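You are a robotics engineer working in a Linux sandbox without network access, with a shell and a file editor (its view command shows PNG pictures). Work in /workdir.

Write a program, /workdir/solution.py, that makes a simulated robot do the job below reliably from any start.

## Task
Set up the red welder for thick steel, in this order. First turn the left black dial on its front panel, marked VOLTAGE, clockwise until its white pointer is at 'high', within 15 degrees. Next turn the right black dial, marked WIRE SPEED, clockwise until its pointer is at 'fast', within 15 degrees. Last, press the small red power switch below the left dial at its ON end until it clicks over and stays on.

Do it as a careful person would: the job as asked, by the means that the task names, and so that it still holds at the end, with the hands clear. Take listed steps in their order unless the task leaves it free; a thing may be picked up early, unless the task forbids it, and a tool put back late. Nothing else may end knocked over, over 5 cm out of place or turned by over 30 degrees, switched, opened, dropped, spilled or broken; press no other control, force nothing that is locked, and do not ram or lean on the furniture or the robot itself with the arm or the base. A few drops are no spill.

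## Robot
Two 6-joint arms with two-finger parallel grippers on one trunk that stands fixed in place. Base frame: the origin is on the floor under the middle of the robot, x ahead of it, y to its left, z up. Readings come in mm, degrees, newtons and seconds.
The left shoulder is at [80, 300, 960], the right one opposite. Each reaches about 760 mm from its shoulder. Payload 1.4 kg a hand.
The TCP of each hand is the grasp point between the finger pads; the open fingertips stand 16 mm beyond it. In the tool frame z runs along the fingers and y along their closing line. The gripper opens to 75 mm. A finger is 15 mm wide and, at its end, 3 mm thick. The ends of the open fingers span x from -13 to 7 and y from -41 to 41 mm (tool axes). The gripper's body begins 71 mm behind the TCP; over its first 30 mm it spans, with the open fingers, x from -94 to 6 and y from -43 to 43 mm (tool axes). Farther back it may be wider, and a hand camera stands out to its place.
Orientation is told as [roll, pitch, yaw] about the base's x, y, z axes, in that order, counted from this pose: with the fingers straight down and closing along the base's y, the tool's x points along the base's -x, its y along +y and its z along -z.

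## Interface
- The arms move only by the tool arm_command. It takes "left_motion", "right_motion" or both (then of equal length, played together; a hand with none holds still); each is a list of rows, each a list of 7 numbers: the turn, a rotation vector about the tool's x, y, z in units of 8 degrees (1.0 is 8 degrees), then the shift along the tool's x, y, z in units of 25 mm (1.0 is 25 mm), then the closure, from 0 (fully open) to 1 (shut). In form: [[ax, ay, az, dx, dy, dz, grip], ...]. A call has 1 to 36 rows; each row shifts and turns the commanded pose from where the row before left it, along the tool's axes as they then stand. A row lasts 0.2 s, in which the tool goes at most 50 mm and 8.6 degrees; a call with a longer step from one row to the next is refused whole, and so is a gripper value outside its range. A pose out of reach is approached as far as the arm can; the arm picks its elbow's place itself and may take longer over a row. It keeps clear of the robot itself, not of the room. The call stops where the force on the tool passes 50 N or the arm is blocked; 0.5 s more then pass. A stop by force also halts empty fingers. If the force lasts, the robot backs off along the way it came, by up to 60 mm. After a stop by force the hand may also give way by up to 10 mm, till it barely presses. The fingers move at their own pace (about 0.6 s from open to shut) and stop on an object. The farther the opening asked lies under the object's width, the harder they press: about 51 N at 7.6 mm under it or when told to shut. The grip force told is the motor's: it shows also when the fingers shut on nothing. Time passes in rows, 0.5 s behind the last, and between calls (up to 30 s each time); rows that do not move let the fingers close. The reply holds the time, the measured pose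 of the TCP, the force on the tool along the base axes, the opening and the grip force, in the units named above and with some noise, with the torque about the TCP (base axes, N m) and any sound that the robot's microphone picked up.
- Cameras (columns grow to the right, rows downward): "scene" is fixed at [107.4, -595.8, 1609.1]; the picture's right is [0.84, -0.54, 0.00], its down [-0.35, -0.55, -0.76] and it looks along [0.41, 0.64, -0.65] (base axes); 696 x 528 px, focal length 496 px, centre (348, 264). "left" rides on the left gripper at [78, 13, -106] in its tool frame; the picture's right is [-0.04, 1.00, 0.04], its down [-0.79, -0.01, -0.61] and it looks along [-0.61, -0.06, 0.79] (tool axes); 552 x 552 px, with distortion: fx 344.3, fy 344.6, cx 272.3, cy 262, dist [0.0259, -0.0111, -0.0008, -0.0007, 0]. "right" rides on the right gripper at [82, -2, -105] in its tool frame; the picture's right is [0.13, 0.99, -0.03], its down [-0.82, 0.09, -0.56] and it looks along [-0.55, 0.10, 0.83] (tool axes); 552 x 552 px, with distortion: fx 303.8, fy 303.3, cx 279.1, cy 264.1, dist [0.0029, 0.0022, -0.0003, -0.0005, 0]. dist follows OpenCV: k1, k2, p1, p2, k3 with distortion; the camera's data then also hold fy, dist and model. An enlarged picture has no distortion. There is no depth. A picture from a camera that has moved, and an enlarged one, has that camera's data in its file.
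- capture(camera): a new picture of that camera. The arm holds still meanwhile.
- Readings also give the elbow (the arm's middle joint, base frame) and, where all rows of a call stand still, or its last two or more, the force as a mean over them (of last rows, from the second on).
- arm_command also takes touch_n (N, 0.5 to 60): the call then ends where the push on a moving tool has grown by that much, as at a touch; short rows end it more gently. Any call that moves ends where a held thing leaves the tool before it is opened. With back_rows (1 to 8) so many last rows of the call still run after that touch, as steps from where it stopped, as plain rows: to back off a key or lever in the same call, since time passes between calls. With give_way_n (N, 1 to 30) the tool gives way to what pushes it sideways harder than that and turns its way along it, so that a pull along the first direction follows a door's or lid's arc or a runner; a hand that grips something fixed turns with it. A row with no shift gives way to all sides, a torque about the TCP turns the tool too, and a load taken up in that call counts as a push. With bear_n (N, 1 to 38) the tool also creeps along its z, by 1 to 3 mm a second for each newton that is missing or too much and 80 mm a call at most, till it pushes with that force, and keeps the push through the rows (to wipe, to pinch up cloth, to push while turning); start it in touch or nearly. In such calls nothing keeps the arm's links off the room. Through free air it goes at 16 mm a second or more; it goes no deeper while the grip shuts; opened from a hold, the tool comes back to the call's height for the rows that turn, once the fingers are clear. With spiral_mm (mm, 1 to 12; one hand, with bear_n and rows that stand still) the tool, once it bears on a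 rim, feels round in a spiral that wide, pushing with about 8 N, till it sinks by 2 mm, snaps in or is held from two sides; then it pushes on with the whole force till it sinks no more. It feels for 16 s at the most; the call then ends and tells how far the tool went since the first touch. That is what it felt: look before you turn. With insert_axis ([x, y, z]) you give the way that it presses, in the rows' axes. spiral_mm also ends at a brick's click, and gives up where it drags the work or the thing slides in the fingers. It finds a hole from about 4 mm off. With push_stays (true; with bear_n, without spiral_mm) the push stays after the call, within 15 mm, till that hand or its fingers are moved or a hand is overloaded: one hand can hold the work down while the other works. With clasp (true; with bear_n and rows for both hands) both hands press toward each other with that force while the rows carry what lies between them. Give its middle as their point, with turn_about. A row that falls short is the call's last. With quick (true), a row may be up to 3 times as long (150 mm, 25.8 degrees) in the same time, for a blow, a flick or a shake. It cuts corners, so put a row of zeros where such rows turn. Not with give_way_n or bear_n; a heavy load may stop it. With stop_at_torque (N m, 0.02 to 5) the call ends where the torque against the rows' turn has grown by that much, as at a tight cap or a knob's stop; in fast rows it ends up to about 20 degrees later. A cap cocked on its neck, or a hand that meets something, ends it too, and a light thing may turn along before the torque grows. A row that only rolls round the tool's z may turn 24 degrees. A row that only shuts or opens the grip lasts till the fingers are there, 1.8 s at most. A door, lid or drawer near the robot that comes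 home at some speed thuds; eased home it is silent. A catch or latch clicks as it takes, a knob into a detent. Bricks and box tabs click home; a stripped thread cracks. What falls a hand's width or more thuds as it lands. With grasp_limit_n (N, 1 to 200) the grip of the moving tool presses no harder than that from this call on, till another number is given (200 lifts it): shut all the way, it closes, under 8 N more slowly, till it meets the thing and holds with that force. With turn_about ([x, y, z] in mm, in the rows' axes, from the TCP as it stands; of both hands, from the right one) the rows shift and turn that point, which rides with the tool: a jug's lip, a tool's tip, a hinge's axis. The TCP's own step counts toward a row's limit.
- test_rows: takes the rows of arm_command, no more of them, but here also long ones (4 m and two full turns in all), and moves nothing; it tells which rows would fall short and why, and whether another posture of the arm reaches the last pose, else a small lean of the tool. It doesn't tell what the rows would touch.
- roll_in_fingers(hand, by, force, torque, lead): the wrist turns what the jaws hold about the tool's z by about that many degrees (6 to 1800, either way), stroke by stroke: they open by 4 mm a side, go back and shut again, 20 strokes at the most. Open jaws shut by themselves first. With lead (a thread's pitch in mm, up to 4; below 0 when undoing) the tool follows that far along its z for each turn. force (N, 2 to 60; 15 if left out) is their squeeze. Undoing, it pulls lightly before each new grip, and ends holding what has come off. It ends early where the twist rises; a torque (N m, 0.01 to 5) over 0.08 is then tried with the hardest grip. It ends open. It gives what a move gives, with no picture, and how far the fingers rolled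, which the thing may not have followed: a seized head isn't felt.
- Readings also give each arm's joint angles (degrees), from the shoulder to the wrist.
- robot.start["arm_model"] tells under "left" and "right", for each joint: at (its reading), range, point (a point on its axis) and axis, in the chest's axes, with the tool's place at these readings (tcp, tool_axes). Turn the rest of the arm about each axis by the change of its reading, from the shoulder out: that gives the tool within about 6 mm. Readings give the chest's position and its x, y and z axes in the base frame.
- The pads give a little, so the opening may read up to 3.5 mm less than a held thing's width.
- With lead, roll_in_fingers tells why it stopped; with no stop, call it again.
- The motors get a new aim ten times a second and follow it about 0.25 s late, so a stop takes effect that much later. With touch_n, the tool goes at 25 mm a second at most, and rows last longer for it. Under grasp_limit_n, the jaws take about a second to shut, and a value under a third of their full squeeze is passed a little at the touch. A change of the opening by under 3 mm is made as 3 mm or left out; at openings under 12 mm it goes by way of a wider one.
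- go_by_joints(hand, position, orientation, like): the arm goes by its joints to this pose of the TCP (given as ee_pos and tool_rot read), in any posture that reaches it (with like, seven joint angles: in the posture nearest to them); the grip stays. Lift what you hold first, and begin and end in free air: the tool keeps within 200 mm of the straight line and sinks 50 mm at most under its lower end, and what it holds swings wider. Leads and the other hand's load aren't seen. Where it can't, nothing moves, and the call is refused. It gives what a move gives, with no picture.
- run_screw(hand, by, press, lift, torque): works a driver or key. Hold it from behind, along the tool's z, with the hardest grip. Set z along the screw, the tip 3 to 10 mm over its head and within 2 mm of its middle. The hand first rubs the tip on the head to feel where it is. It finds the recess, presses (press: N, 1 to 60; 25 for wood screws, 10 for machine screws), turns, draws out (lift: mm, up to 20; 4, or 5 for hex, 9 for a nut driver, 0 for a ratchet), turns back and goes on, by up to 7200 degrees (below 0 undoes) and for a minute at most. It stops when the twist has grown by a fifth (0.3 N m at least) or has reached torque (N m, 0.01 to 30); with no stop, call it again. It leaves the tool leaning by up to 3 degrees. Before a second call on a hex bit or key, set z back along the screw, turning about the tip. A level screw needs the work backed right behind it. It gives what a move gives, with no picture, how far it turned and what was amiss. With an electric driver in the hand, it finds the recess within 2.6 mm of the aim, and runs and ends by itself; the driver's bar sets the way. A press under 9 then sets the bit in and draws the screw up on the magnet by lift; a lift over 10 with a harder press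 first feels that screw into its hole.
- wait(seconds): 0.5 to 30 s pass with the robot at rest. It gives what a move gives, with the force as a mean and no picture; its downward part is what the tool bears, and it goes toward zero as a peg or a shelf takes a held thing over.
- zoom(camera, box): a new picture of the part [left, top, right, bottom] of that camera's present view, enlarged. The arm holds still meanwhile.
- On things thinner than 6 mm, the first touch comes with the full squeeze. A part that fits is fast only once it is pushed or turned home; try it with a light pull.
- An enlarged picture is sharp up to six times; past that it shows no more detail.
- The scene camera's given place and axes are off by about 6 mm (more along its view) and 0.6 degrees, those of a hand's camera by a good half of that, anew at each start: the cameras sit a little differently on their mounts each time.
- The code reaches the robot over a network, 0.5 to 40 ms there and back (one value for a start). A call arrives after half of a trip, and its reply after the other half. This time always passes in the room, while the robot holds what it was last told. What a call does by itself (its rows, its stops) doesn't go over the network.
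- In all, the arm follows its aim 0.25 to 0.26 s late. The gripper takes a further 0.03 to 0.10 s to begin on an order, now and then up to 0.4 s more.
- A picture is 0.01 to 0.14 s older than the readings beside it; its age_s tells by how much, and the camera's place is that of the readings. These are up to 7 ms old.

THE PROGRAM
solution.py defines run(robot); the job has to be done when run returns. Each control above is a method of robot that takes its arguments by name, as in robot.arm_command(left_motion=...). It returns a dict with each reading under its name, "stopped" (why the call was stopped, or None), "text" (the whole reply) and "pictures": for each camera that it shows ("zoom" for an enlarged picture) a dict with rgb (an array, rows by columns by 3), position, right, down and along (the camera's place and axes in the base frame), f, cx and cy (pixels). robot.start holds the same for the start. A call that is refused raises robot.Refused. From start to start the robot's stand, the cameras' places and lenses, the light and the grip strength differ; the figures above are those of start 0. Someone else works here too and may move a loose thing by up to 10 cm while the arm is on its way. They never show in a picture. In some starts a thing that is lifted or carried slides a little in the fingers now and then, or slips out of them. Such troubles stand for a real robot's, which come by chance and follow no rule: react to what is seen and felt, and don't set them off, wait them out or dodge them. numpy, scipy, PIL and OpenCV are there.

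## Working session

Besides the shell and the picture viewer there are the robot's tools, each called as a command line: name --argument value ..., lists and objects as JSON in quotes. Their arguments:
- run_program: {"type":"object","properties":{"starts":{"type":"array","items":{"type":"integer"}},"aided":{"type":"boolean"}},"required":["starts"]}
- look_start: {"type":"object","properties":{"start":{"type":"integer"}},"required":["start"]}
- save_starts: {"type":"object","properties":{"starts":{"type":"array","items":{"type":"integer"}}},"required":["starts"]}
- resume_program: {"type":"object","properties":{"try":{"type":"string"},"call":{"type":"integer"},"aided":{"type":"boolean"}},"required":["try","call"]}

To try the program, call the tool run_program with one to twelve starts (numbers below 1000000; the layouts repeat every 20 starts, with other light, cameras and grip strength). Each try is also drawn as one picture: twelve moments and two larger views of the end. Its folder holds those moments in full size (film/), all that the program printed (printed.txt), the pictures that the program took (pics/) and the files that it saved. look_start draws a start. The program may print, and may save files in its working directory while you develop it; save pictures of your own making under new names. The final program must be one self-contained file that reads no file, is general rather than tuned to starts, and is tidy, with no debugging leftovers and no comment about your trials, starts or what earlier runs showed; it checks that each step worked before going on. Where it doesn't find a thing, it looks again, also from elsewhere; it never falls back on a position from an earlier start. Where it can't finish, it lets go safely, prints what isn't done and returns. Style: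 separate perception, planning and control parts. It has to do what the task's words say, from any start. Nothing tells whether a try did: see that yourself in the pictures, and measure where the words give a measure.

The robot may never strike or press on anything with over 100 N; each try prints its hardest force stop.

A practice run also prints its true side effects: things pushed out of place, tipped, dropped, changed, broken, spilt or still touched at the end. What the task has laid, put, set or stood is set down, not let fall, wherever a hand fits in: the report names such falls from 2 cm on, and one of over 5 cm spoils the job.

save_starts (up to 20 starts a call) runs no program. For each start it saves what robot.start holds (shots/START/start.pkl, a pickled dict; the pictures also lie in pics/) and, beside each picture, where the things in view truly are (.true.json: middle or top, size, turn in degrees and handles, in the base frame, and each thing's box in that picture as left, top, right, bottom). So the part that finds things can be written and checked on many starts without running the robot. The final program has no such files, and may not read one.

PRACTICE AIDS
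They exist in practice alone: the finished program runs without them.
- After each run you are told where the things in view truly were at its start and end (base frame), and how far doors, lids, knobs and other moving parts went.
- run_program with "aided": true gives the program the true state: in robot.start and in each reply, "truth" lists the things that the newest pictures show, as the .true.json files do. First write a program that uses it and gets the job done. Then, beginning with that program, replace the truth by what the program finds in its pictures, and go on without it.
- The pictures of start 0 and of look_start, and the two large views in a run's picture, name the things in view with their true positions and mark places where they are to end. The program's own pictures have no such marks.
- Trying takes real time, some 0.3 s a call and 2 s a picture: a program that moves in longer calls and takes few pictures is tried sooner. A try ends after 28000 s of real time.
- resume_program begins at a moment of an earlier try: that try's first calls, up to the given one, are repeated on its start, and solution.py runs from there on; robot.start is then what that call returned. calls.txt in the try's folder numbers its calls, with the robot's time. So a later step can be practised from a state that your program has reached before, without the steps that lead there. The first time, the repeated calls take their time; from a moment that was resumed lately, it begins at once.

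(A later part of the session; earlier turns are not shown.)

run_program --starts '[14252,15373,16494,17515,18636,19757,20878,21999,300005,412345,523455,634578]'

```text
start 14252: the program ran to its end; ended at 123 s after 69 calls; force stops 0; side effects: none; picture: runs/014_start14252/film.png
truly, at the start (base frame, mm): voltage dial middle [712.0, 113.0, 1176.0], turned to -30.0 degrees (shut -90.0, open 90.0); wire speed dial middle [706.0, -2.0, 1176.0], turned to 40.0 degrees (shut -120.0, open 120.0); welder power switch middle [720.0, 118.0, 1076.0], turned to -12.0 degrees (shut -12.0, open 12.0); vice screw bar middle [342.0, -155.0, 968.0], turned to 0.0 degrees (shut 0.0, open 200.0); vice jaw middle [419.0, -159.0, 993.0], slid to 0.0 (shut 0.0, open 83.0); earth lead middle [441.0, 251.0, 718.0]; magnetic earth clamp middle [624.0, 358.0, 955.0], turned -93.0 degrees
truly, at the end (base frame, mm): voltage dial middle [712.0, 113.0, 1176.0], turned to 90.0 degrees (shut -90.0, open 90.0); wire speed dial middle [706.0, -2.0, 1176.0], turned to 113.5 degrees (shut -120.0, open 120.0); welder power switch middle [720.0, 118.0, 1077.0], turned to 11.9 degrees (shut -12.0, open 12.0); vice jaw middle [419.0, -159.0, 993.0], slid to 0.0 (shut 0.0, open 83.0); magnetic earth clamp middle [624.0, 358.0, 955.0], turned -93.0 degrees
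truly, parts that move: voltage dial turns from -90 (shut) to 90 (open) degrees: -30 at the start, -30.3 to 90 on the way, 90 at the end; wire speed dial turns from -120 (shut) to 120 (open) degrees: 40 at the start, 40 to 113.5 on the way, 113.5 at the end; welder power switch turns from -12 (shut) to 12 (open) degrees: -12 at the start, -12 to 11.9 on the way, 11.9 at the end; vice screw bar turns from 0 (shut) to 200 (open) degrees: 0 at the start, 0 to 0 on the way, 0 at the end; vice jaw slides from 0 (shut) to 83 (open) mm: 0 at the start, 0 to 0 on the way, 0 at the end; wire spool door turns from 0 (shut) to 90 (open) degrees: 0 at the start, 0 to 0 on the way, 0 at the end; flow gauge needle turns from -120 (shut) to 120 (open) degrees: -120 at the start, -120 to -120 on the way, -120 at the end; gas valve turns from 0 (shut) to 180 (open) degrees: 0 at the start, 0 to 0 on the way, 0 at the end
Done: VOLTAGE to 'high'
Done: WIRE SPEED to 'fast'
Done: power switch on

start 15373: the program ran to its end; ended at 141 s after 84 calls; force stops 0; side effects: none; picture: runs/014_start15373/film.png
truly, at the start (base frame, mm): voltage dial middle [634.0, -45.0, 1045.0], turned to -30.0 degrees (shut -90.0, open 90.0); wire speed dial middle [630.0, -146.0, 1045.0], turned to 40.0 degrees (shut -120.0, open 120.0); welder power switch middle [640.0, -41.0, 957.0], turned to -12.0 degrees (shut -12.0, open 12.0); vice screw bar middle [310.0, -287.0, 862.0], turned to -0.0 degrees (shut 0.0, open 200.0); vice jaw middle [379.0, -290.0, 884.0], slid to -0.0 (shut 0.0, open 74.0); magnetic earth clamp middle [552.0, 170.0, 850.0], turned -92.0 degrees; short steel tube middle [648.0, 249.0, 875.0], turned -44.0 degrees; lid middle [585.0, -280.0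, 979.0], turned 166.0 degrees; spray can middle [585.0, -280.0, 902.0], turned 166.0 degrees
truly, at the end (base frame, mm): voltage dial middle [634.0, -45.0, 1045.0], turned to 89.8 degrees (shut -90.0, open 90.0); wire speed dial middle [630.0, -146.0, 1045.0], turned to 114.6 degrees (shut -120.0, open 120.0); welder power switch middle [640.0, -41.0, 959.0], turned to 11.9 degrees (shut -12.0, open 12.0); vice jaw middle [379.0, -290.0, 884.0], slid to -0.0 (shut 0.0, open 74.0); lid middle [585.0, -280.0, 979.0], turned 166.0 degrees; vice screw bar middle [310.0, -287.0, 862.0], turned to -0.0 degrees (shut 0.0, open 200.0); spray can middle [585.0, -280.0, 902.0], turned 166.0 degrees
truly, parts that move: voltage dial turns from -90 (shut) to 90 (open) degrees: -30 at the start, -30 to 89.9 on the way, 89.8 at the end; wire speed dial turns from -120 (shut) to 120 (open) degrees: 40 at the start, 40 to 114.6 on the way, 114.6 at the end; welder power switch turns from -12 (shut) to 12 (open) degrees: -12 at the start, -12 to 11.9 on the way, 11.9 at the end; vice screw bar turns from 0 (shut) to 200 (open) degrees: -0 at the start, -0 to -0 on the way, -0 at the end; vice jaw slides from 0 (shut) to 74 (open) mm: -0 at the start, -0 to -0 on the way, -0 at the end; wire spool door turns from 0 (shut) to 90 (open) degrees: 0 at the start, 0 to 0 on the way, 0 at the end; gas valve turns from 0 (shut) to 180 (open) degrees: 0 at the start, 0 to 0 on the way, 0 at the end; degreaser spray bottle trigger turns from 0 (shut) to 20 (open) degrees: -0 at the start, -0 to -0 on the way, -0 at the end
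Done: VOLTAGE to 'high'
Done: WIRE SPEED to 'fast'
Done: power switch on

start 16494: the program ran to its end; ended at 126 s after 73 calls; force stops 0; side effects: none; picture: runs/014_start16494/film.png
truly, at the start (base frame, mm): voltage dial middle [640.0, 73.0, 1038.0], turned to -30.0 degrees (shut -90.0, open 90.0); wire speed dial middle [652.0, -28.0, 1038.0], turned to 40.0 degrees (shut -120.0, open 120.0); welder power switch middle [646.0, 79.0, 949.0], turned to -12.0 degrees (shut -12.0, open 12.0); vice screw bar middle [354.0, -218.0, 853.0], turned to 0.0 degrees (shut 0.0, open 200.0); magnetic earth clamp middle [525.0, 275.0, 841.0], turned -83.0 degrees; vice jaw middle [423.0, -210.0, 875.0], slid to 0.0 (shut 0.0, open 74.0); short steel tube middle [617.0, 401.0, 866.0], turned -44.0 degrees; earth lead middle [379.0, 153.0, 630.0]; short steel tube middle [644.0, 486.0, 866.0], turned -94.0 degrees; steel practice plate middle [612.0, 573.0, 813.0], turned -60.0 degrees; paint tin middle [665.0, -161.0, 883.0], turned 41.0 degrees; sanding block middle [751.0, 442.0, 824.0], turned 18.0 degrees; lid middle [665.0, -161.0, 958.0], turned 41.0 degrees; brush jar middle [804.0, 229.0, 861.0], turned 73.0 degrees
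truly, at the end (base frame, mm): voltage dial middle [640.0, 73.0, 1038.0], turned to 89.8 degrees (shut -90.0, open 90.0); wire speed dial middle [652.0, -28.0, 1038.0], turned to 115.4 degrees (shut -120.0, open 120.0); welder power switch middle [646.0, 79.0, 950.0], turned to 12.0 degrees (shut -12.0, open 12.0); vice jaw middle [423.0, -210.0, 875.0], slid to 0.0 (shut 0.0, open 74.0); vice screw bar middle [354.0, -218.0, 853.0], turned to 0.0 degrees (shut 0.0, open 200.0)
truly, parts that move: voltage dial turns from -90 (shut) to 90 (open) degrees: -30 at the start, -30.1 to 89.8 on the way, 89.8 at the end; wire speed dial turns from -120 (shut) to 120 (open) degrees: 40 at the start, 40 to 115.4 on the way, 115.4 at the end; welder power switch turns from -12 (shut) to 12 (open) degrees: -12 at the start, -12 to 12 on the way, 12 at the end; vice screw bar turns from 0 (shut) to 200 (open) degrees: 0 at the start, 0 to 0 on the way, 0 at the end; vice jaw slides from 0 (shut) to 74 (open) mm: 0 at the start, 0 to 0 on the way, 0 at the end; wire spool door turns from 0 (shut) to 90 (open) degrees: 0 at the start, 0 to 0 on the way, 0 at the end; gas valve turns from 0 (shut) to 180 (open) degrees: 0 at the start, 0 to 0 on the way, 0 at the end; degreaser spray bottle trigger turns from 0 (shut) to 20 (open) degrees: -0 at the start, -0 to -0 on the way, -0 at the end
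Done: VOLTAGE to 'high'
Done: WIRE SPEED to 'fast'
Done: power switch on

start 17515: the program ran to its end; ended at 121 s after 69 calls; force stops 0; side effects: none; picture: runs/014_start17515/film.png
truly, at the start (base frame, mm): voltage dial middle [699.0, 142.0, 1194.0], turned to -30.0 degrees (shut -90.0, open 90.0); wire speed dial middle [712.0, 26.0, 1194.0], turned to 40.0 degrees (shut -120.0, open 120.0); welder power switch middle [705.0, 149.0, 1092.0], turned to -12.0 degrees (shut -12.0, open 12.0); vice screw bar middle [369.0, -189.0, 981.0], turned to -0.0 degrees (shut 0.0, open 200.0); vice jaw middle [448.0, -181.0, 1007.0], slid to -0.0 (shut 0.0, open 85.0); magnetic earth clamp middle [568.0, 375.0, 968.0], turned -84.0 degrees; earth lead middle [402.0, 236.0, 725.0]
truly, at the end (base frame, mm): voltage dial middle [699.0, 142.0, 1194.0], turned to 90.0 degrees (shut -90.0, open 90.0); wire speed dial middle [712.0, 26.0, 1194.0], turned to 114.7 degrees (shut -120.0, open 120.0); welder power switch middle [705.0, 149.0, 1093.0], turned to 11.9 degrees (shut -12.0, open 12.0); vice screw bar middle [369.0, -189.0, 981.0], turned to -0.0 degrees (shut 0.0, open 200.0); vice jaw middle [448.0, -181.0, 1007.0], slid to -0.0 (shut 0.0, open 85.0)
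truly, parts that move: voltage dial turns from -90 (shut) to 90 (open) degrees: -30 at the start, -30 to 90 on the way, 90 at the end; wire speed dial turns from -120 (shut) to 120 (open) degrees: 40 at the start, 40 to 114.7 on the way, 114.7 at the end; welder power switch turns from -12 (shut) to 12 (open) degrees: -12 at the start, -12 to 11.9 on the way, 11.9 at the end; vice screw bar turns from 0 (shut) to 200 (open) degrees: -0 at the start, -0 to -0 on the way, -0 at the end; vice jaw slides from 0 (shut) to 85 (open) mm: -0 at the start, -0 to -0 on the way, -0 at the end; wire spool door turns from 0 (shut) to 90 (open) degrees: 0 at the start, 0 to 0 on the way, 0 at the end
Done: VOLTAGE to 'high'
Done: WIRE SPEED to 'fast'
Done: power switch on

start 18636: the program ran to its end; ended at 124 s after 67 calls; force stops 0; side effects: none; picture: runs/014_start18636/film.png
truly, at the start (base frame, mm): voltage dial middle [688.0, 84.0, 1046.0], turned to -30.0 degrees (shut -90.0, open 90.0); wire speed dial middle [700.0, -18.0, 1046.0], turned to 40.0 degrees (shut -120.0, open 120.0); welder power switch middle [694.0, 89.0, 957.0], turned to -12.0 degrees (shut -12.0, open 12.0); vice screw bar middle [400.0, -207.0, 860.0], turned to 0.0 degrees (shut 0.0, open 200.0); magnetic earth clamp middle [574.0, 287.0, 848.0], turned -84.0 degrees; vice jaw middle [469.0, -199.0, 883.0], slid to 0.0 (shut 0.0, open 75.0); short steel tube middle [645.0, 426.0, 874.0], turned -123.0 degrees; earth lead middle [427.0, 165.0, 636.0]; short steel tube middle [668.0, 504.0, 874.0], turned -84.0 degrees; pein hammer middle [790.0, 295.0, 944.0], turned 55.0 degrees; steel practice plate middle [654.0, 595.0, 820.0], turned -88.0 degrees
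truly, at the end (base frame, mm): voltage dial middle [688.0, 84.0, 1046.0], turned to 89.2 degrees (shut -90.0, open 90.0); wire speed dial middle [700.0, -18.0, 1046.0], turned to 114.5 degrees (shut -120.0, open 120.0); welder power switch middle [694.0, 89.0, 958.0], turned to 11.9 degrees (shut -12.0, open 12.0); vice screw bar middle [400.0, -207.0, 860.0], turned to 0.0 degrees (shut 0.0, open 200.0); vice jaw middle [469.0, -199.0, 883.0], slid to 0.0 (shut 0.0, open 75.0)
truly, parts that move: voltage dial turns from -90 (shut) to 90 (open) degrees: -30 at the start, -30.1 to 89.2 on the way, 89.2 at the end; wire speed dial turns from -120 (shut) to 120 (open) degrees: 40 at the start, 39.9 to 114.5 on the way, 114.5 at the end; welder power switch turns from -12 (shut) to 12 (open) degrees: -12 at the start, -12 to 11.9 on the way, 11.9 at the end; vice screw bar turns from 0 (shut) to 200 (open) degrees: 0 at the start, 0 to 0 on the way, 0 at the end; vice jaw slides from 0 (shut) to 75 (open) mm: 0 at the start, 0 to 0 on the way, 0 at the end; wire spool door turns from 0 (shut) to 90 (open) degrees: 0 at the start, 0 to 0 on the way, 0 at the end; gas valve turns from 0 (shut) to 180 (open) degrees: 0 at the start, 0 to 0 on the way, 0 at the end; flow gauge needle turns from -120 (shut) to 120 (open) degrees: -120 at the start, -120 to -120 on the way, -120 at the end
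Done: VOLTAGE to 'high'
Done: WIRE SPEED to 'fast'
Done: power switch on

start 19757: the program ran to its end; ended at 156 s after 88 calls; force stops 0; side effects: none; picture: runs/014_start19757/film.png
truly, at the start (base frame, mm): voltage dial middle [666.0, 41.0, 1152.0], turned to -30.0 degrees (shut -90.0, open 90.0); wire speed dial middle [667.0, -72.0, 1152.0], turned to 40.0 degrees (shut -120.0, open 120.0); welder power switch middle [673.0, 47.0, 1054.0], turned to -12.0 degrees (shut -12.0, open 12.0); vice screw bar middle [318.0, -247.0, 947.0], turned to -0.0 degrees (shut 0.0, open 200.0); vice jaw middle [395.0, -246.0, 972.0], slid to -0.0 (shut 0.0, open 82.0); earth lead middle [389.0, 159.0, 700.0]; magnetic earth clamp middle [562.0, 277.0, 934.0], turned -89.0 degrees; spray can middle [584.0, -218.0, 992.0], turned 97.0 degrees; lid middle [584.0, -218.0, 1078.0], turned 97.0 degrees; spray can middle [752.0, -237.0, 992.0], turned 52.0 degrees; short steel tube middle [704.0, 432.0, 962.0], turned -132.0 degrees; short steel tube middle [688.0, 505.0, 962.0], turned -89.0 degrees
truly, at the end (base frame, mm): voltage dial middle [666.0, 41.0, 1152.0], turned to 89.3 degrees (shut -90.0, open 90.0); wire speed dial middle [667.0, -72.0, 1152.0], turned to 114.8 degrees (shut -120.0, open 120.0); welder power switch middle [673.0, 47.0, 1055.0], turned to 12.0 degrees (shut -12.0, open 12.0); vice jaw middle [395.0, -246.0, 972.0], slid to -0.0 (shut 0.0, open 82.0); vice screw bar middle [318.0, -247.0, 947.0], turned to -0.0 degrees (shut 0.0, open 200.0); lid middle [584.0, -218.0, 1078.0], turned 97.0 degrees; spray can middle [584.0, -218.0, 992.0], turned 97.0 degrees; magnetic earth clamp middle [562.0, 277.0,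 934.0], turned -89.0 degrees
truly, parts that move: voltage dial turns from -90 (shut) to 90 (open) degrees: -30 at the start, -30.1 to 89.4 on the way, 89.3 at the end; wire speed dial turns from -120 (shut) to 120 (open) degrees: 40 at the start, 40 to 114.9 on the way, 114.8 at the end; welder power switch turns from -12 (shut) to 12 (open) degrees: -12 at the start, -12 to 12 on the way, 12 at the end; vice screw bar turns from 0 (shut) to 200 (open) degrees: -0 at the start, -0 to -0 on the way, -0 at the end; vice jaw slides from 0 (shut) to 82 (open) mm: -0 at the start, -0 to -0 on the way, -0 at the end; wire spool door turns from 0 (shut) to 90 (open) degrees: 0 at the start, 0 to 0 on the way, 0 at the end; gas valve turns from 0 (shut) to 180 (open) degrees: 0 at the start, 0 to 0 on the way, 0 at the end; flow gauge needle turns from -120 (shut) to 120 (open) degrees: -120 at the start, -120 to -120 on the way, -120 at the end
Done: VOLTAGE to 'high'
Done: WIRE SPEED to 'fast'
Done: power switch on

start 20878: the program ran to its end; ended at 158 s after 92 calls; force stops 0; side effects: none; picture: runs/014_start20878/film.png
truly, at the start (base frame, mm): voltage dial middle [709.0, 96.0, 1203.0], turned to -30.0 degrees (shut -90.0, open 90.0); wire speed dial middle [722.0, -22.0, 1203.0], turned to 40.0 degrees (shut -120.0, open 120.0); welder power switch middle [716.0, 102.0, 1100.0], turned to -12.0 degrees (shut -12.0, open 12.0); vice screw bar middle [375.0, -237.0, 989.0], turned to 0.0 degrees (shut 0.0, open 200.0); vice jaw middle [455.0, -228.0, 1015.0], slid to 0.0 (shut 0.0, open 86.0); earth lead middle [411.0, 192.0, 731.0]
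truly, at the end (base frame, mm): voltage dial middle [709.0, 96.0, 1203.0], turned to 89.2 degrees (shut -90.0, open 90.0); wire speed dial middle [722.0, -22.0, 1203.0], turned to 114.1 degrees (shut -120.0, open 120.0); welder power switch middle [716.0, 102.0, 1102.0], turned to 12.0 degrees (shut -12.0, open 12.0); vice screw bar middle [375.0, -237.0, 989.0], turned to 0.0 degrees (shut 0.0, open 200.0); vice jaw middle [455.0, -228.0, 1015.0], slid to 0.0 (shut 0.0, open 86.0)
truly, parts that move: voltage dial turns from -90 (shut) to 90 (open) degrees: -30 at the start, -30.1 to 89.2 on the way, 89.2 at the end; wire speed dial turns from -120 (shut) to 120 (open) degrees: 40 at the start, 40 to 114.1 on the way, 114.1 at the end; welder power switch turns from -12 (shut) to 12 (open) degrees: -12 at the start, -12 to 12 on the way, 12 at the end; vice screw bar turns from 0 (shut) to 200 (open) degrees: 0 at the start, 0 to 0 on the way, 0 at the end; vice jaw slides from 0 (shut) to 86 (open) mm: 0 at the start, 0 to 0 on the way, 0 at the end; wire spool door turns from 0 (shut) to 90 (open) degrees: 0 at the start, 0 to 0 on the way, 0 at the end; gas valve turns from 0 (shut) to 180 (open) degrees: 0 at the start, 0 to 0 on the way, 0 at the end; flow gauge needle turns from -120 (shut) to 120 (open) degrees: -120 at the start, -120 to -120 on the way, -120 at the end
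Done: VOLTAGE to 'high'
Done: WIRE SPEED to 'fast'
Done: power switch on

start 21999: the program ran to its end; ended at 122 s after 67 calls; force stops 0; side effects: none; picture: runs/014_start21999/film.png
truly, at the start (base frame, mm): voltage dial middle [663.0, 37.0, 1062.0], turned to -30.0 degrees (shut -90.0, open 90.0); wire speed dial middle [664.0, -66.0, 1062.0], turned to 40.0 degrees (shut -120.0, open 120.0); welder power switch middle [669.0, 42.0, 973.0], turned to -12.0 degrees (shut -12.0, open 12.0); vice screw bar middle [347.0, -226.0, 876.0], turned to 0.0 degrees (shut 0.0, open 200.0); magnetic earth clamp middle [568.0, 251.0, 864.0], turned -89.0 degrees; vice jaw middle [417.0, -225.0, 898.0], slid to 0.0 (shut 0.0, open 75.0); earth lead middle [409.0, 143.0, 651.0]; short steel tube middle [677.0, 447.0, 889.0], turned -110.0 degrees; short steel tube middle [714.0, 349.0, 889.0], turned -48.0 degrees; water bottle middle [669.0, -246.0, 958.0], turned -175.0 degrees; water bottle cap middle [669.0, -246.0, 1080.0], turned -175.0 degrees; steel practice plate middle [695.0, 543.0, 835.0], turned -70.0 degrees; sanding block middle [806.0, 357.0, 847.0], turned 12.0 degrees
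truly, at the end (base frame, mm): voltage dial middle [663.0, 37.0, 1062.0], turned to 89.7 degrees (shut -90.0, open 90.0); wire speed dial middle [664.0, -66.0, 1062.0], turned to 113.0 degrees (shut -120.0, open 120.0); welder power switch middle [669.0, 42.0, 974.0], turned to 11.9 degrees (shut -12.0, open 12.0); vice jaw middle [417.0, -225.0, 898.0], slid to 0.0 (shut 0.0, open 75.0); vice screw bar middle [347.0, -226.0, 876.0], turned to 0.0 degrees (shut 0.0, open 200.0); water bottle cap middle [669.0, -246.0, 1080.0], turned -175.0 degrees
truly, parts that move: voltage dial turns from -90 (shut) to 90 (open) degrees: -30 at the start, -30 to 89.7 on the way, 89.7 at the end; wire speed dial turns from -120 (shut) to 120 (open) degrees: 40 at the start, 40 to 113 on the way, 113 at the end; welder power switch turns from -12 (shut) to 12 (open) degrees: -12 at the start, -12 to 11.9 on the way, 11.9 at the end; vice screw bar turns from 0 (shut) to 200 (open) degrees: 0 at the start, 0 to 0 on the way, 0 at the end; vice jaw slides from 0 (shut) to 75 (open) mm: 0 at the start, 0 to 0 on the way, 0 at the end; wire spool door turns from 0 (shut) to 90 (open) degrees: 0 at the start, 0 to 0 on the way, 0 at the end; wire spool turns from 0 (shut) to 360 (open) degrees: 0 at the start, 0 to 0 on the way, 0 at the end; gas valve turns from 0 (shut) to 180 (open) degrees: 0 at the start, 0 to 0 on the way, 0 at the end
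Done: VOLTAGE to 'high'
Done: WIRE SPEED to 'fast'
Done: power switch on

start 300005: the program ran to its end; ended at 221 s after 144 calls; force stops 4, the hardest at 137 N; side effects: none; picture: runs/014_start300005/film.png
truly, at the start (base frame, mm): voltage dial middle [756.0, 15.0, 1191.0], turned to -30.0 degrees (shut -90.0, open 90.0); wire speed dial middle [757.0, -102.0, 1191.0], turned to 40.0 degrees (shut -120.0, open 120.0); welder power switch middle [764.0, 20.0, 1090.0], turned to -12.0 degrees (shut -12.0, open 12.0); vice screw bar middle [396.0, -278.0, 980.0], turned to -0.0 degrees (shut 0.0, open 200.0); vice jaw middle [475.0, -278.0, 1006.0], slid to -0.0 (shut 0.0, open 85.0); earth lead middle [473.0, 139.0, 726.0]; magnetic earth clamp middle [652.0, 258.0, 967.0], turned -90.0 degrees
truly, at the end (base frame, mm): voltage dial middle [756.0, 15.0, 1191.0], turned to 90.0 degrees (shut -90.0, open 90.0); wire speed dial middle [757.0, -102.0, 1191.0], turned to 116.5 degrees (shut -120.0, open 120.0); welder power switch middle [764.0, 20.0, 1091.0], turned to 12.0 degrees (shut -12.0, open 12.0); vice screw bar middle [396.0, -278.0, 980.0], turned to -0.0 degrees (shut 0.0, open 200.0); vice jaw middle [475.0, -278.0, 1006.0], slid to -0.0 (shut 0.0, open 85.0); magnetic earth clamp middle [652.0, 258.0, 967.0], turned -90.0 degrees
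truly, parts that move: voltage dial turns from -90 (shut) to 90 (open) degrees: -30 at the start, -31.7 to 90 on the way, 90 at the end; wire speed dial turns from -120 (shut) to 120 (open) degrees: 40 at the start, 40 to 117.2 on the way, 116.5 at the end; welder power switch turns from -12 (shut) to 12 (open) degrees: -12 at the start, -12 to 12 on the way, 12 at the end; vice screw bar turns from 0 (shut) to 200 (open) degrees: -0 at the start, -0 to -0 on the way, -0 at the end; vice jaw slides from 0 (shut) to 85 (open) mm: -0 at the start, -0 to -0 on the way, -0 at the end; wire spool door turns from 0 (shut) to 90 (open) degrees: 0 at the start, 0 to 0 on the way, 0 at the end; gas valve turns from 0 (shut) to 180 (open) degrees: 0 at the start, 0 to 0 on the way, 0 at the end; flow gauge needle turns from -120 (shut) to 120 (open) degrees: -120 at the start, -120 to -120 on the way, -120 at the end
Done: VOLTAGE to 'high'
Done: WIRE SPEED to 'fast'
Done: power switch on

start 412345: the program ran to its end; ended at 212 s after 138 calls; force stops 0; side effects: none; picture: runs/014_start412345/film.png
truly, at the start (base frame, mm): voltage dial middle [756.0, 15.0, 1191.0], turned to -30.0 degrees (shut -90.0, open 90.0); wire speed dial middle [757.0, -102.0, 1191.0], turned to 40.0 degrees (shut -120.0, open 120.0); welder power switch middle [764.0, 20.0, 1090.0], turned to -12.0 degrees (shut -12.0, open 12.0); vice screw bar middle [396.0, -278.0, 980.0], turned to -0.0 degrees (shut 0.0, open 200.0); vice jaw middle [475.0, -278.0, 1006.0], slid to -0.0 (shut 0.0, open 85.0); earth lead middle [473.0, 139.0, 726.0]
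truly, at the end (base frame, mm): voltage dial middle [756.0, 15.0, 1191.0], turned to 90.0 degrees (shut -90.0, open 90.0); wire speed dial middle [757.0, -102.0, 1191.0], turned to 115.3 degrees (shut -120.0, open 120.0); welder power switch middle [764.0, 20.0, 1091.0], turned to 12.0 degrees (shut -12.0, open 12.0); vice screw bar middle [396.0, -278.0, 980.0], turned to -0.0 degrees (shut 0.0, open 200.0); vice jaw middle [475.0, -278.0, 1006.0], slid to -0.0 (shut 0.0, open 85.0); magnetic earth clamp middle [652.0, 258.0, 967.0], turned -90.0 degrees
truly, parts that move: voltage dial turns from -90 (shut) to 90 (open) degrees: -30 at the start, -32.5 to 90 on the way, 90 at the end; wire speed dial turns from -120 (shut) to 120 (open) degrees: 40 at the start, 40 to 115.3 on the way, 115.3 at the end; welder power switch turns from -12 (shut) to 12 (open) degrees: -12 at the start, -12 to 12 on the way, 12 at the end; vice screw bar turns from 0 (shut) to 200 (open) degrees: -0 at the start, -0 to -0 on the way, -0 at the end; vice jaw slides from 0 (shut) to 85 (open) mm: -0 at the start, -0 to -0 on the way, -0 at the end; wire spool door turns from 0 (shut) to 90 (open) degrees: 0 at the start, 0 to 0 on the way, 0 at the end; gas valve turns from 0 (shut) to 180 (open) degrees: 0 at the start, 0 to 0 on the way, 0 at the end; flow gauge needle turns from -120 (shut) to 120 (open) degrees: -120 at the start, -120 to -120 on the way, -120 at the end
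Done: VOLTAGE to 'high'
Done: WIRE SPEED to 'fast'
Done: power switch on

start 523455: the program ran to its end; ended at 124 s after 69 calls; force stops 0; side effects: none; picture: runs/014_start523455/film.png
truly, at the start (base frame, mm): voltage dial middle [699.0, 142.0, 1194.0], turned to -30.0 degrees (shut -90.0, open 90.0); wire speed dial middle [712.0, 26.0, 1194.0], turned to 40.0 degrees (shut -120.0, open 120.0); welder power switch middle [705.0, 149.0, 1092.0], turned to -12.0 degrees (shut -12.0, open 12.0); vice screw bar middle [369.0, -189.0, 981.0], turned to -0.0 degrees (shut 0.0, open 200.0); vice jaw middle [448.0, -181.0, 1007.0], slid to -0.0 (shut 0.0, open 85.0); magnetic earth clamp middle [568.0, 375.0, 968.0], turned -84.0 degrees; earth lead middle [402.0, 236.0, 725.0]
truly, at the end (base frame, mm): voltage dial middle [699.0, 142.0, 1194.0], turned to 90.0 degrees (shut -90.0, open 90.0); wire speed dial middle [712.0, 26.0, 1194.0], turned to 113.0 degrees (shut -120.0, open 120.0); welder power switch middle [705.0, 149.0, 1093.0], turned to 11.9 degrees (shut -12.0, open 12.0); vice jaw middle [448.0, -181.0, 1007.0], slid to -0.0 (shut 0.0, open 85.0); magnetic earth clamp middle [568.0, 375.0, 968.0], turned -84.0 degrees
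truly, parts that move: voltage dial turns from -90 (shut) to 90 (open) degrees: -30 at the start, -30 to 90 on the way, 90 at the end; wire speed dial turns from -120 (shut) to 120 (open) degrees: 40 at the start, 40 to 113 on the way, 113 at the end; welder power switch turns from -12 (shut) to 12 (open) degrees: -12 at the start, -12 to 11.9 on the way, 11.9 at the end; vice screw bar turns from 0 (shut) to 200 (open) degrees: -0 at the start, -0 to -0 on the way, -0 at the end; vice jaw slides from 0 (shut) to 85 (open) mm: -0 at the start, -0 to -0 on the way, -0 at the end; wire spool door turns from 0 (shut) to 90 (open) degrees: 0 at the start, 0 to 0 on the way, 0 at the end; gas valve turns from 0 (shut) to 180 (open) degrees: 0 at the start, 0 to 0 on the way, 0 at the end
Done: VOLTAGE to 'high'
Done: WIRE SPEED to 'fast'
Done: power switch on

start 634578: the program ran to its end; ended at 147 s after 85 calls; force stops 0; side effects: none; picture: runs/014_start634578/film.png
truly, at the start (base frame, mm): voltage dial middle [709.0, 96.0, 1203.0], turned to -30.0 degrees (shut -90.0, open 90.0); wire speed dial middle [722.0, -22.0, 1203.0], turned to 40.0 degrees (shut -120.0, open 120.0); welder power switch middle [716.0, 102.0, 1100.0], turned to -12.0 degrees (shut -12.0, open 12.0); vice screw bar middle [375.0, -237.0, 989.0], turned to 0.0 degrees (shut 0.0, open 200.0); vice jaw middle [455.0, -228.0, 1015.0], slid to 0.0 (shut 0.0, open 86.0); magnetic earth clamp middle [579.0, 331.0, 976.0], turned -84.0 degrees; earth lead middle [411.0, 192.0, 731.0]; short steel tube middle [683.0, 470.0, 1005.0], turned -62.0 degrees
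truly, at the end (base frame, mm): voltage dial middle [709.0, 96.0, 1203.0], turned to 90.0 degrees (shut -90.0, open 90.0); wire speed dial middle [722.0, -22.0, 1203.0], turned to 114.2 degrees (shut -120.0, open 120.0); welder power switch middle [716.0, 102.0, 1102.0], turned to 12.0 degrees (shut -12.0, open 12.0); vice jaw middle [455.0, -228.0, 1015.0], slid to 0.0 (shut 0.0, open 86.0); magnetic earth clamp middle [579.0, 331.0, 976.0], turned -84.0 degrees; short steel tube middle [683.0, 470.0, 1005.0], turned -62.0 degrees
truly, parts that move: voltage dial turns from -90 (shut) to 90 (open) degrees: -30 at the start, -30 to 90 on the way, 90 at the end; wire speed dial turns from -120 (shut) to 120 (open) degrees: 40 at the start, 40 to 114.2 on the way, 114.2 at the end; welder power switch turns from -12 (shut) to 12 (open) degrees: -12 at the start, -12 to 12 on the way, 12 at the end; vice screw bar turns from 0 (shut) to 200 (open) degrees: 0 at the start, 0 to 0 on the way, 0 at the end; vice jaw slides from 0 (shut) to 86 (open) mm: 0 at the start, 0 to 0 on the way, 0 at the end; wire spool door turns from 0 (shut) to 90 (open) degrees: 0 at the start, 0 to 0 on the way, 0 at the end; gas valve turns from 0 (shut) to 180 (open) degrees: 0 at the start, 0 to 0 on the way, 0 at the end; flow gauge needle turns from -120 (shut) to 120 (open) degrees: -120 at the start, -120 to -120 on the way, -120 at the end
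Done: VOLTAGE to 'high'
Done: WIRE SPEED to 'fast'
Done: power switch on
```

View /workdir/runs/013_start6525/film.png

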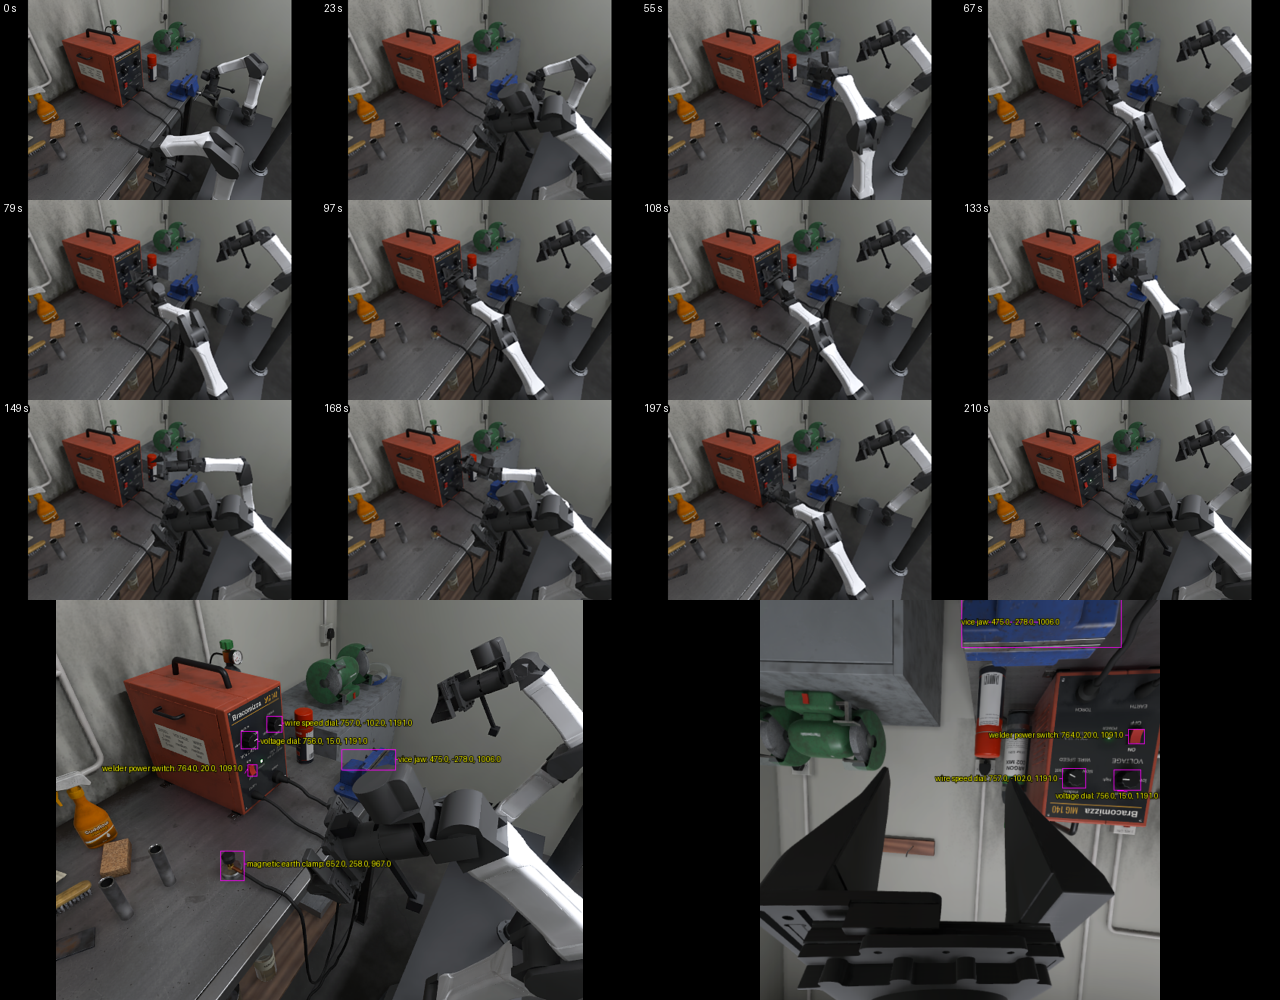

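```bash
cd /workdir && cp dev/main.py dev/main_v4.py && ls runs/014_start300005 && sed -n 20,110p runs/014_start300005/calls.txt | cut -c1-160; cat dev/main.py dev/wrap.py > solution.py
```

```text
calls.txt
film
film.png
pics
printed.txt
solution.py
20 58.7 s capture
21 59.1 s capture
22 62.5 s arm_command
23 63.3 s arm_command
24 63.3 s capture
25 64.7 s arm_command
26 65.9 s arm_command
27 66.6 s arm_command
28 68.1 s arm_command
29 69.5 s arm_command
30 71.5 s arm_command
31 72.3 s arm_command
32 73.6 s arm_command
33 75.3 s arm_command
34 75.4 s capture
35 77.6 s arm_command
36 78.3 s arm_command
37 78.4 s capture
38 79.8 s arm_command
39 80.8 s arm_command
40 81.5 s arm_command
41 83.1 s arm_command
42 84.0 s arm_command
43 86.0 s arm_command
44 86.7 s arm_command
45 88.0 s arm_command
46 89.8 s arm_command
47 89.8 s capture
48 91.8 s arm_command
49 92.6 s arm_command
50 92.6 s capture
51 94.0 s arm_command
52 94.9 s arm_command
53 95.9 s arm_command
54 97.5 s arm_command
55 98.5 s arm_command
56 100.0 s arm_command
57 100.9 s arm_command
58 101.8 s arm_command
59 102.5 s arm_command
60 103.9 s arm_command
61 105.7 s arm_command
62 105.8 s capture
63 107.8 s arm_command
64 108.5 s arm_command
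65 108.5 s capture
66 109.9 s arm_command
67 110.9 s arm_command
68 111.8 s arm_command
69 113.3 s arm_command
70 114.3 s arm_command
71 115.3 s arm_command
72 116.6 s arm_command
73 117.4 s arm_command
74 118.8 s arm_command
75 119.5 s arm_command
76 120.8 s arm_command
77 122.6 s arm_command
78 122.6 s capture
79 124.4 s arm_command
80 125.2 s arm_command
81 125.2 s capture
82 126.6 s arm_command
83 127.5 s arm_command
84 128.4 s arm_command
85 129.9 s arm_command
86 130.9 s arm_command
87 132.9 s arm_command
88 133.7 s arm_command
89 135.0 s arm_command
90 136.7 s arm_command
91 136.8 s capture
92 141.7 s arm_command
93 141.7 s capture
94 143.6 s arm_command
95 147.8 s arm_command
96 149.9 s arm_command
97 150.0 s capture
98 153.9 s arm_command
99 153.9 s capture
100 156.8 s arm_command
101 156.8 s capture
102 159.0 s arm_command
103 159.0 s capture
104 164.2 s arm_command
105 164.2 s capture
106 166.4 s arm_command
107 166.4 s capture
108 169.4 s arm_command
109 169.5 s capture
110 172.5 s arm_command
```

run_program --starts '[300005,412345,6525]' --aided true

```text
start 300005: the program ran to its end; ended at 214 s after 139 calls; force stops 0; side effects: none; picture: runs/015_start300005/film.png
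truly, at the start (base frame, mm): voltage dial middle [756.0, 15.0, 1191.0], turned to -30.0 degrees (shut -90.0, open 90.0); wire speed dial middle [757.0, -102.0, 1191.0], turned to 40.0 degrees (shut -120.0, open 120.0); welder power switch middle [764.0, 20.0, 1090.0], turned to -12.0 degrees (shut -12.0, open 12.0); vice screw bar middle [396.0, -278.0, 980.0], turned to -0.0 degrees (shut 0.0, open 200.0); vice jaw middle [475.0, -278.0, 1006.0], slid to -0.0 (shut 0.0, open 85.0); earth lead middle [473.0, 139.0, 726.0]; magnetic earth clamp middle [652.0, 258.0, 967.0], turned -90.0 degrees
truly, at the end (base frame, mm): voltage dial middle [756.0, 15.0, 1191.0], turned to 90.0 degrees (shut -90.0, open 90.0); wire speed dial middle [757.0, -102.0, 1191.0], turned to 115.3 degrees (shut -120.0, open 120.0); welder power switch middle [764.0, 20.0, 1091.0], turned to 12.0 degrees (shut -12.0, open 12.0); vice screw bar middle [396.0, -278.0, 980.0], turned to -0.0 degrees (shut 0.0, open 200.0); vice jaw middle [475.0, -278.0, 1006.0], slid to -0.0 (shut 0.0, open 85.0); magnetic earth clamp middle [652.0, 258.0, 967.0], turned -90.0 degrees
truly, parts that move: voltage dial turns from -90 (shut) to 90 (open) degrees: -30 at the start, -30 to 90 on the way, 90 at the end; wire speed dial turns from -120 (shut) to 120 (open) degrees: 40 at the start, 40 to 115.3 on the way, 115.3 at the end; welder power switch turns from -12 (shut) to 12 (open) degrees: -12 at the start, -12 to 12 on the way, 12 at the end; vice screw bar turns from 0 (shut) to 200 (open) degrees: -0 at the start, -0 to -0 on the way, -0 at the end; vice jaw slides from 0 (shut) to 85 (open) mm: -0 at the start, -0 to -0 on the way, -0 at the end; wire spool door turns from 0 (shut) to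 90 (open) degrees: 0 at the start, 0 to 0 on the way, 0 at the end; gas valve turns from 0 (shut) to 180 (open) degrees: 0 at the start, 0 to 0 on the way, 0 at the end
Done: VOLTAGE to 'high'
Done: WIRE SPEED to 'fast'
Done: power switch on

start 412345: the program ran to its end; ended at 214 s after 139 calls; force stops 0; side effects: none; picture: runs/015_start412345/film.png
truly, at the start (base frame, mm): voltage dial middle [756.0, 15.0, 1191.0], turned to -30.0 degrees (shut -90.0, open 90.0); wire speed dial middle [757.0, -102.0, 1191.0], turned to 40.0 degrees (shut -120.0, open 120.0); welder power switch middle [764.0, 20.0, 1090.0], turned to -12.0 degrees (shut -12.0, open 12.0); vice screw bar middle [396.0, -278.0, 980.0], turned to -0.0 degrees (shut 0.0, open 200.0); vice jaw middle [475.0, -278.0, 1006.0], slid to -0.0 (shut 0.0, open 85.0); earth lead middle [473.0, 139.0, 726.0]
truly, at the end (base frame, mm): voltage dial middle [756.0, 15.0, 1191.0], turned to 90.0 degrees (shut -90.0, open 90.0); wire speed dial middle [757.0, -102.0, 1191.0], turned to 115.3 degrees (shut -120.0, open 120.0); welder power switch middle [764.0, 20.0, 1091.0], turned to 12.0 degrees (shut -12.0, open 12.0); vice screw bar middle [396.0, -278.0, 980.0], turned to -0.0 degrees (shut 0.0, open 200.0); vice jaw middle [475.0, -278.0, 1006.0], slid to -0.0 (shut 0.0, open 85.0); magnetic earth clamp middle [652.0, 258.0, 967.0], turned -90.0 degrees
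truly, parts that move: voltage dial turns from -90 (shut) to 90 (open) degrees: -30 at the start, -31.4 to 90 on the way, 90 at the end; wire speed dial turns from -120 (shut) to 120 (open) degrees: 40 at the start, 40 to 115.3 on the way, 115.3 at the end; welder power switch turns from -12 (shut) to 12 (open) degrees: -12 at the start, -12 to 12 on the way, 12 at the end; vice screw bar turns from 0 (shut) to 200 (open) degrees: -0 at the start, -0 to -0 on the way, -0 at the end; vice jaw slides from 0 (shut) to 85 (open) mm: -0 at the start, -0 to -0 on the way, -0 at the end; wire spool door turns from 0 (shut) to 90 (open) degrees: 0 at the start, 0 to 0 on the way, 0 at the end; gas valve turns from 0 (shut) to 180 (open) degrees: 0 at the start, 0 to 0 on the way, 0 at the end; flow gauge needle turns from -120 (shut) to 120 (open) degrees: -120 at the start, -120 to -120 on the way, -120 at the end
Done: VOLTAGE to 'high'
Done: WIRE SPEED to 'fast'
Done: power switch on

start 6525: the program ran to its end; ended at 217 s after 139 calls; force stops 0; side effects: none; picture: runs/015_start6525/film.png
truly, at the start (base frame, mm): voltage dial middle [756.0, 15.0, 1191.0], turned to -30.0 degrees (shut -90.0, open 90.0); wire speed dial middle [757.0, -102.0, 1191.0], turned to 40.0 degrees (shut -120.0, open 120.0); welder power switch middle [764.0, 20.0, 1090.0], turned to -12.0 degrees (shut -12.0, open 12.0); vice screw bar middle [396.0, -278.0, 980.0], turned to -0.0 degrees (shut 0.0, open 200.0); vice jaw middle [475.0, -278.0, 1006.0], slid to -0.0 (shut 0.0, open 85.0); earth lead middle [473.0, 139.0, 726.0]; magnetic earth clamp middle [652.0, 258.0, 967.0], turned -90.0 degrees
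truly, at the end (base frame, mm): voltage dial middle [756.0, 15.0, 1191.0], turned to 90.0 degrees (shut -90.0, open 90.0); wire speed dial middle [757.0, -102.0, 1191.0], turned to 114.3 degrees (shut -120.0, open 120.0); welder power switch middle [764.0, 20.0, 1091.0], turned to 12.0 degrees (shut -12.0, open 12.0); vice jaw middle [475.0, -278.0, 1006.0], slid to -0.0 (shut 0.0, open 85.0); magnetic earth clamp middle [652.0, 258.0, 967.0], turned -90.0 degrees
truly, parts that move: voltage dial turns from -90 (shut) to 90 (open) degrees: -30 at the start, -30.5 to 90 on the way, 90 at the end; wire speed dial turns from -120 (shut) to 120 (open) degrees: 40 at the start, 40 to 114.3 on the way, 114.3 at the end; welder power switch turns from -12 (shut) to 12 (open) degrees: -12 at the start, -12 to 12 on the way, 12 at the end; vice screw bar turns from 0 (shut) to 200 (open) degrees: -0 at the start, -0 to -0 on the way, -0 at the end; vice jaw slides from 0 (shut) to 85 (open) mm: -0 at the start, -0 to -0 on the way, -0 at the end; wire spool door turns from 0 (shut) to 90 (open) degrees: 0 at the start, 0 to 0 on the way, 0 at the end; gas valve turns from 0 (shut) to 180 (open) degrees: 0 at the start, 0 to 0 on the way, 0 at the end; flow gauge needle turns from -120 (shut) to 120 (open) degrees: -120 at the start, -120 to -120 on the way, -120 at the end
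Done: VOLTAGE to 'high'
Done: WIRE SPEED to 'fast'
Done: power switch on
```

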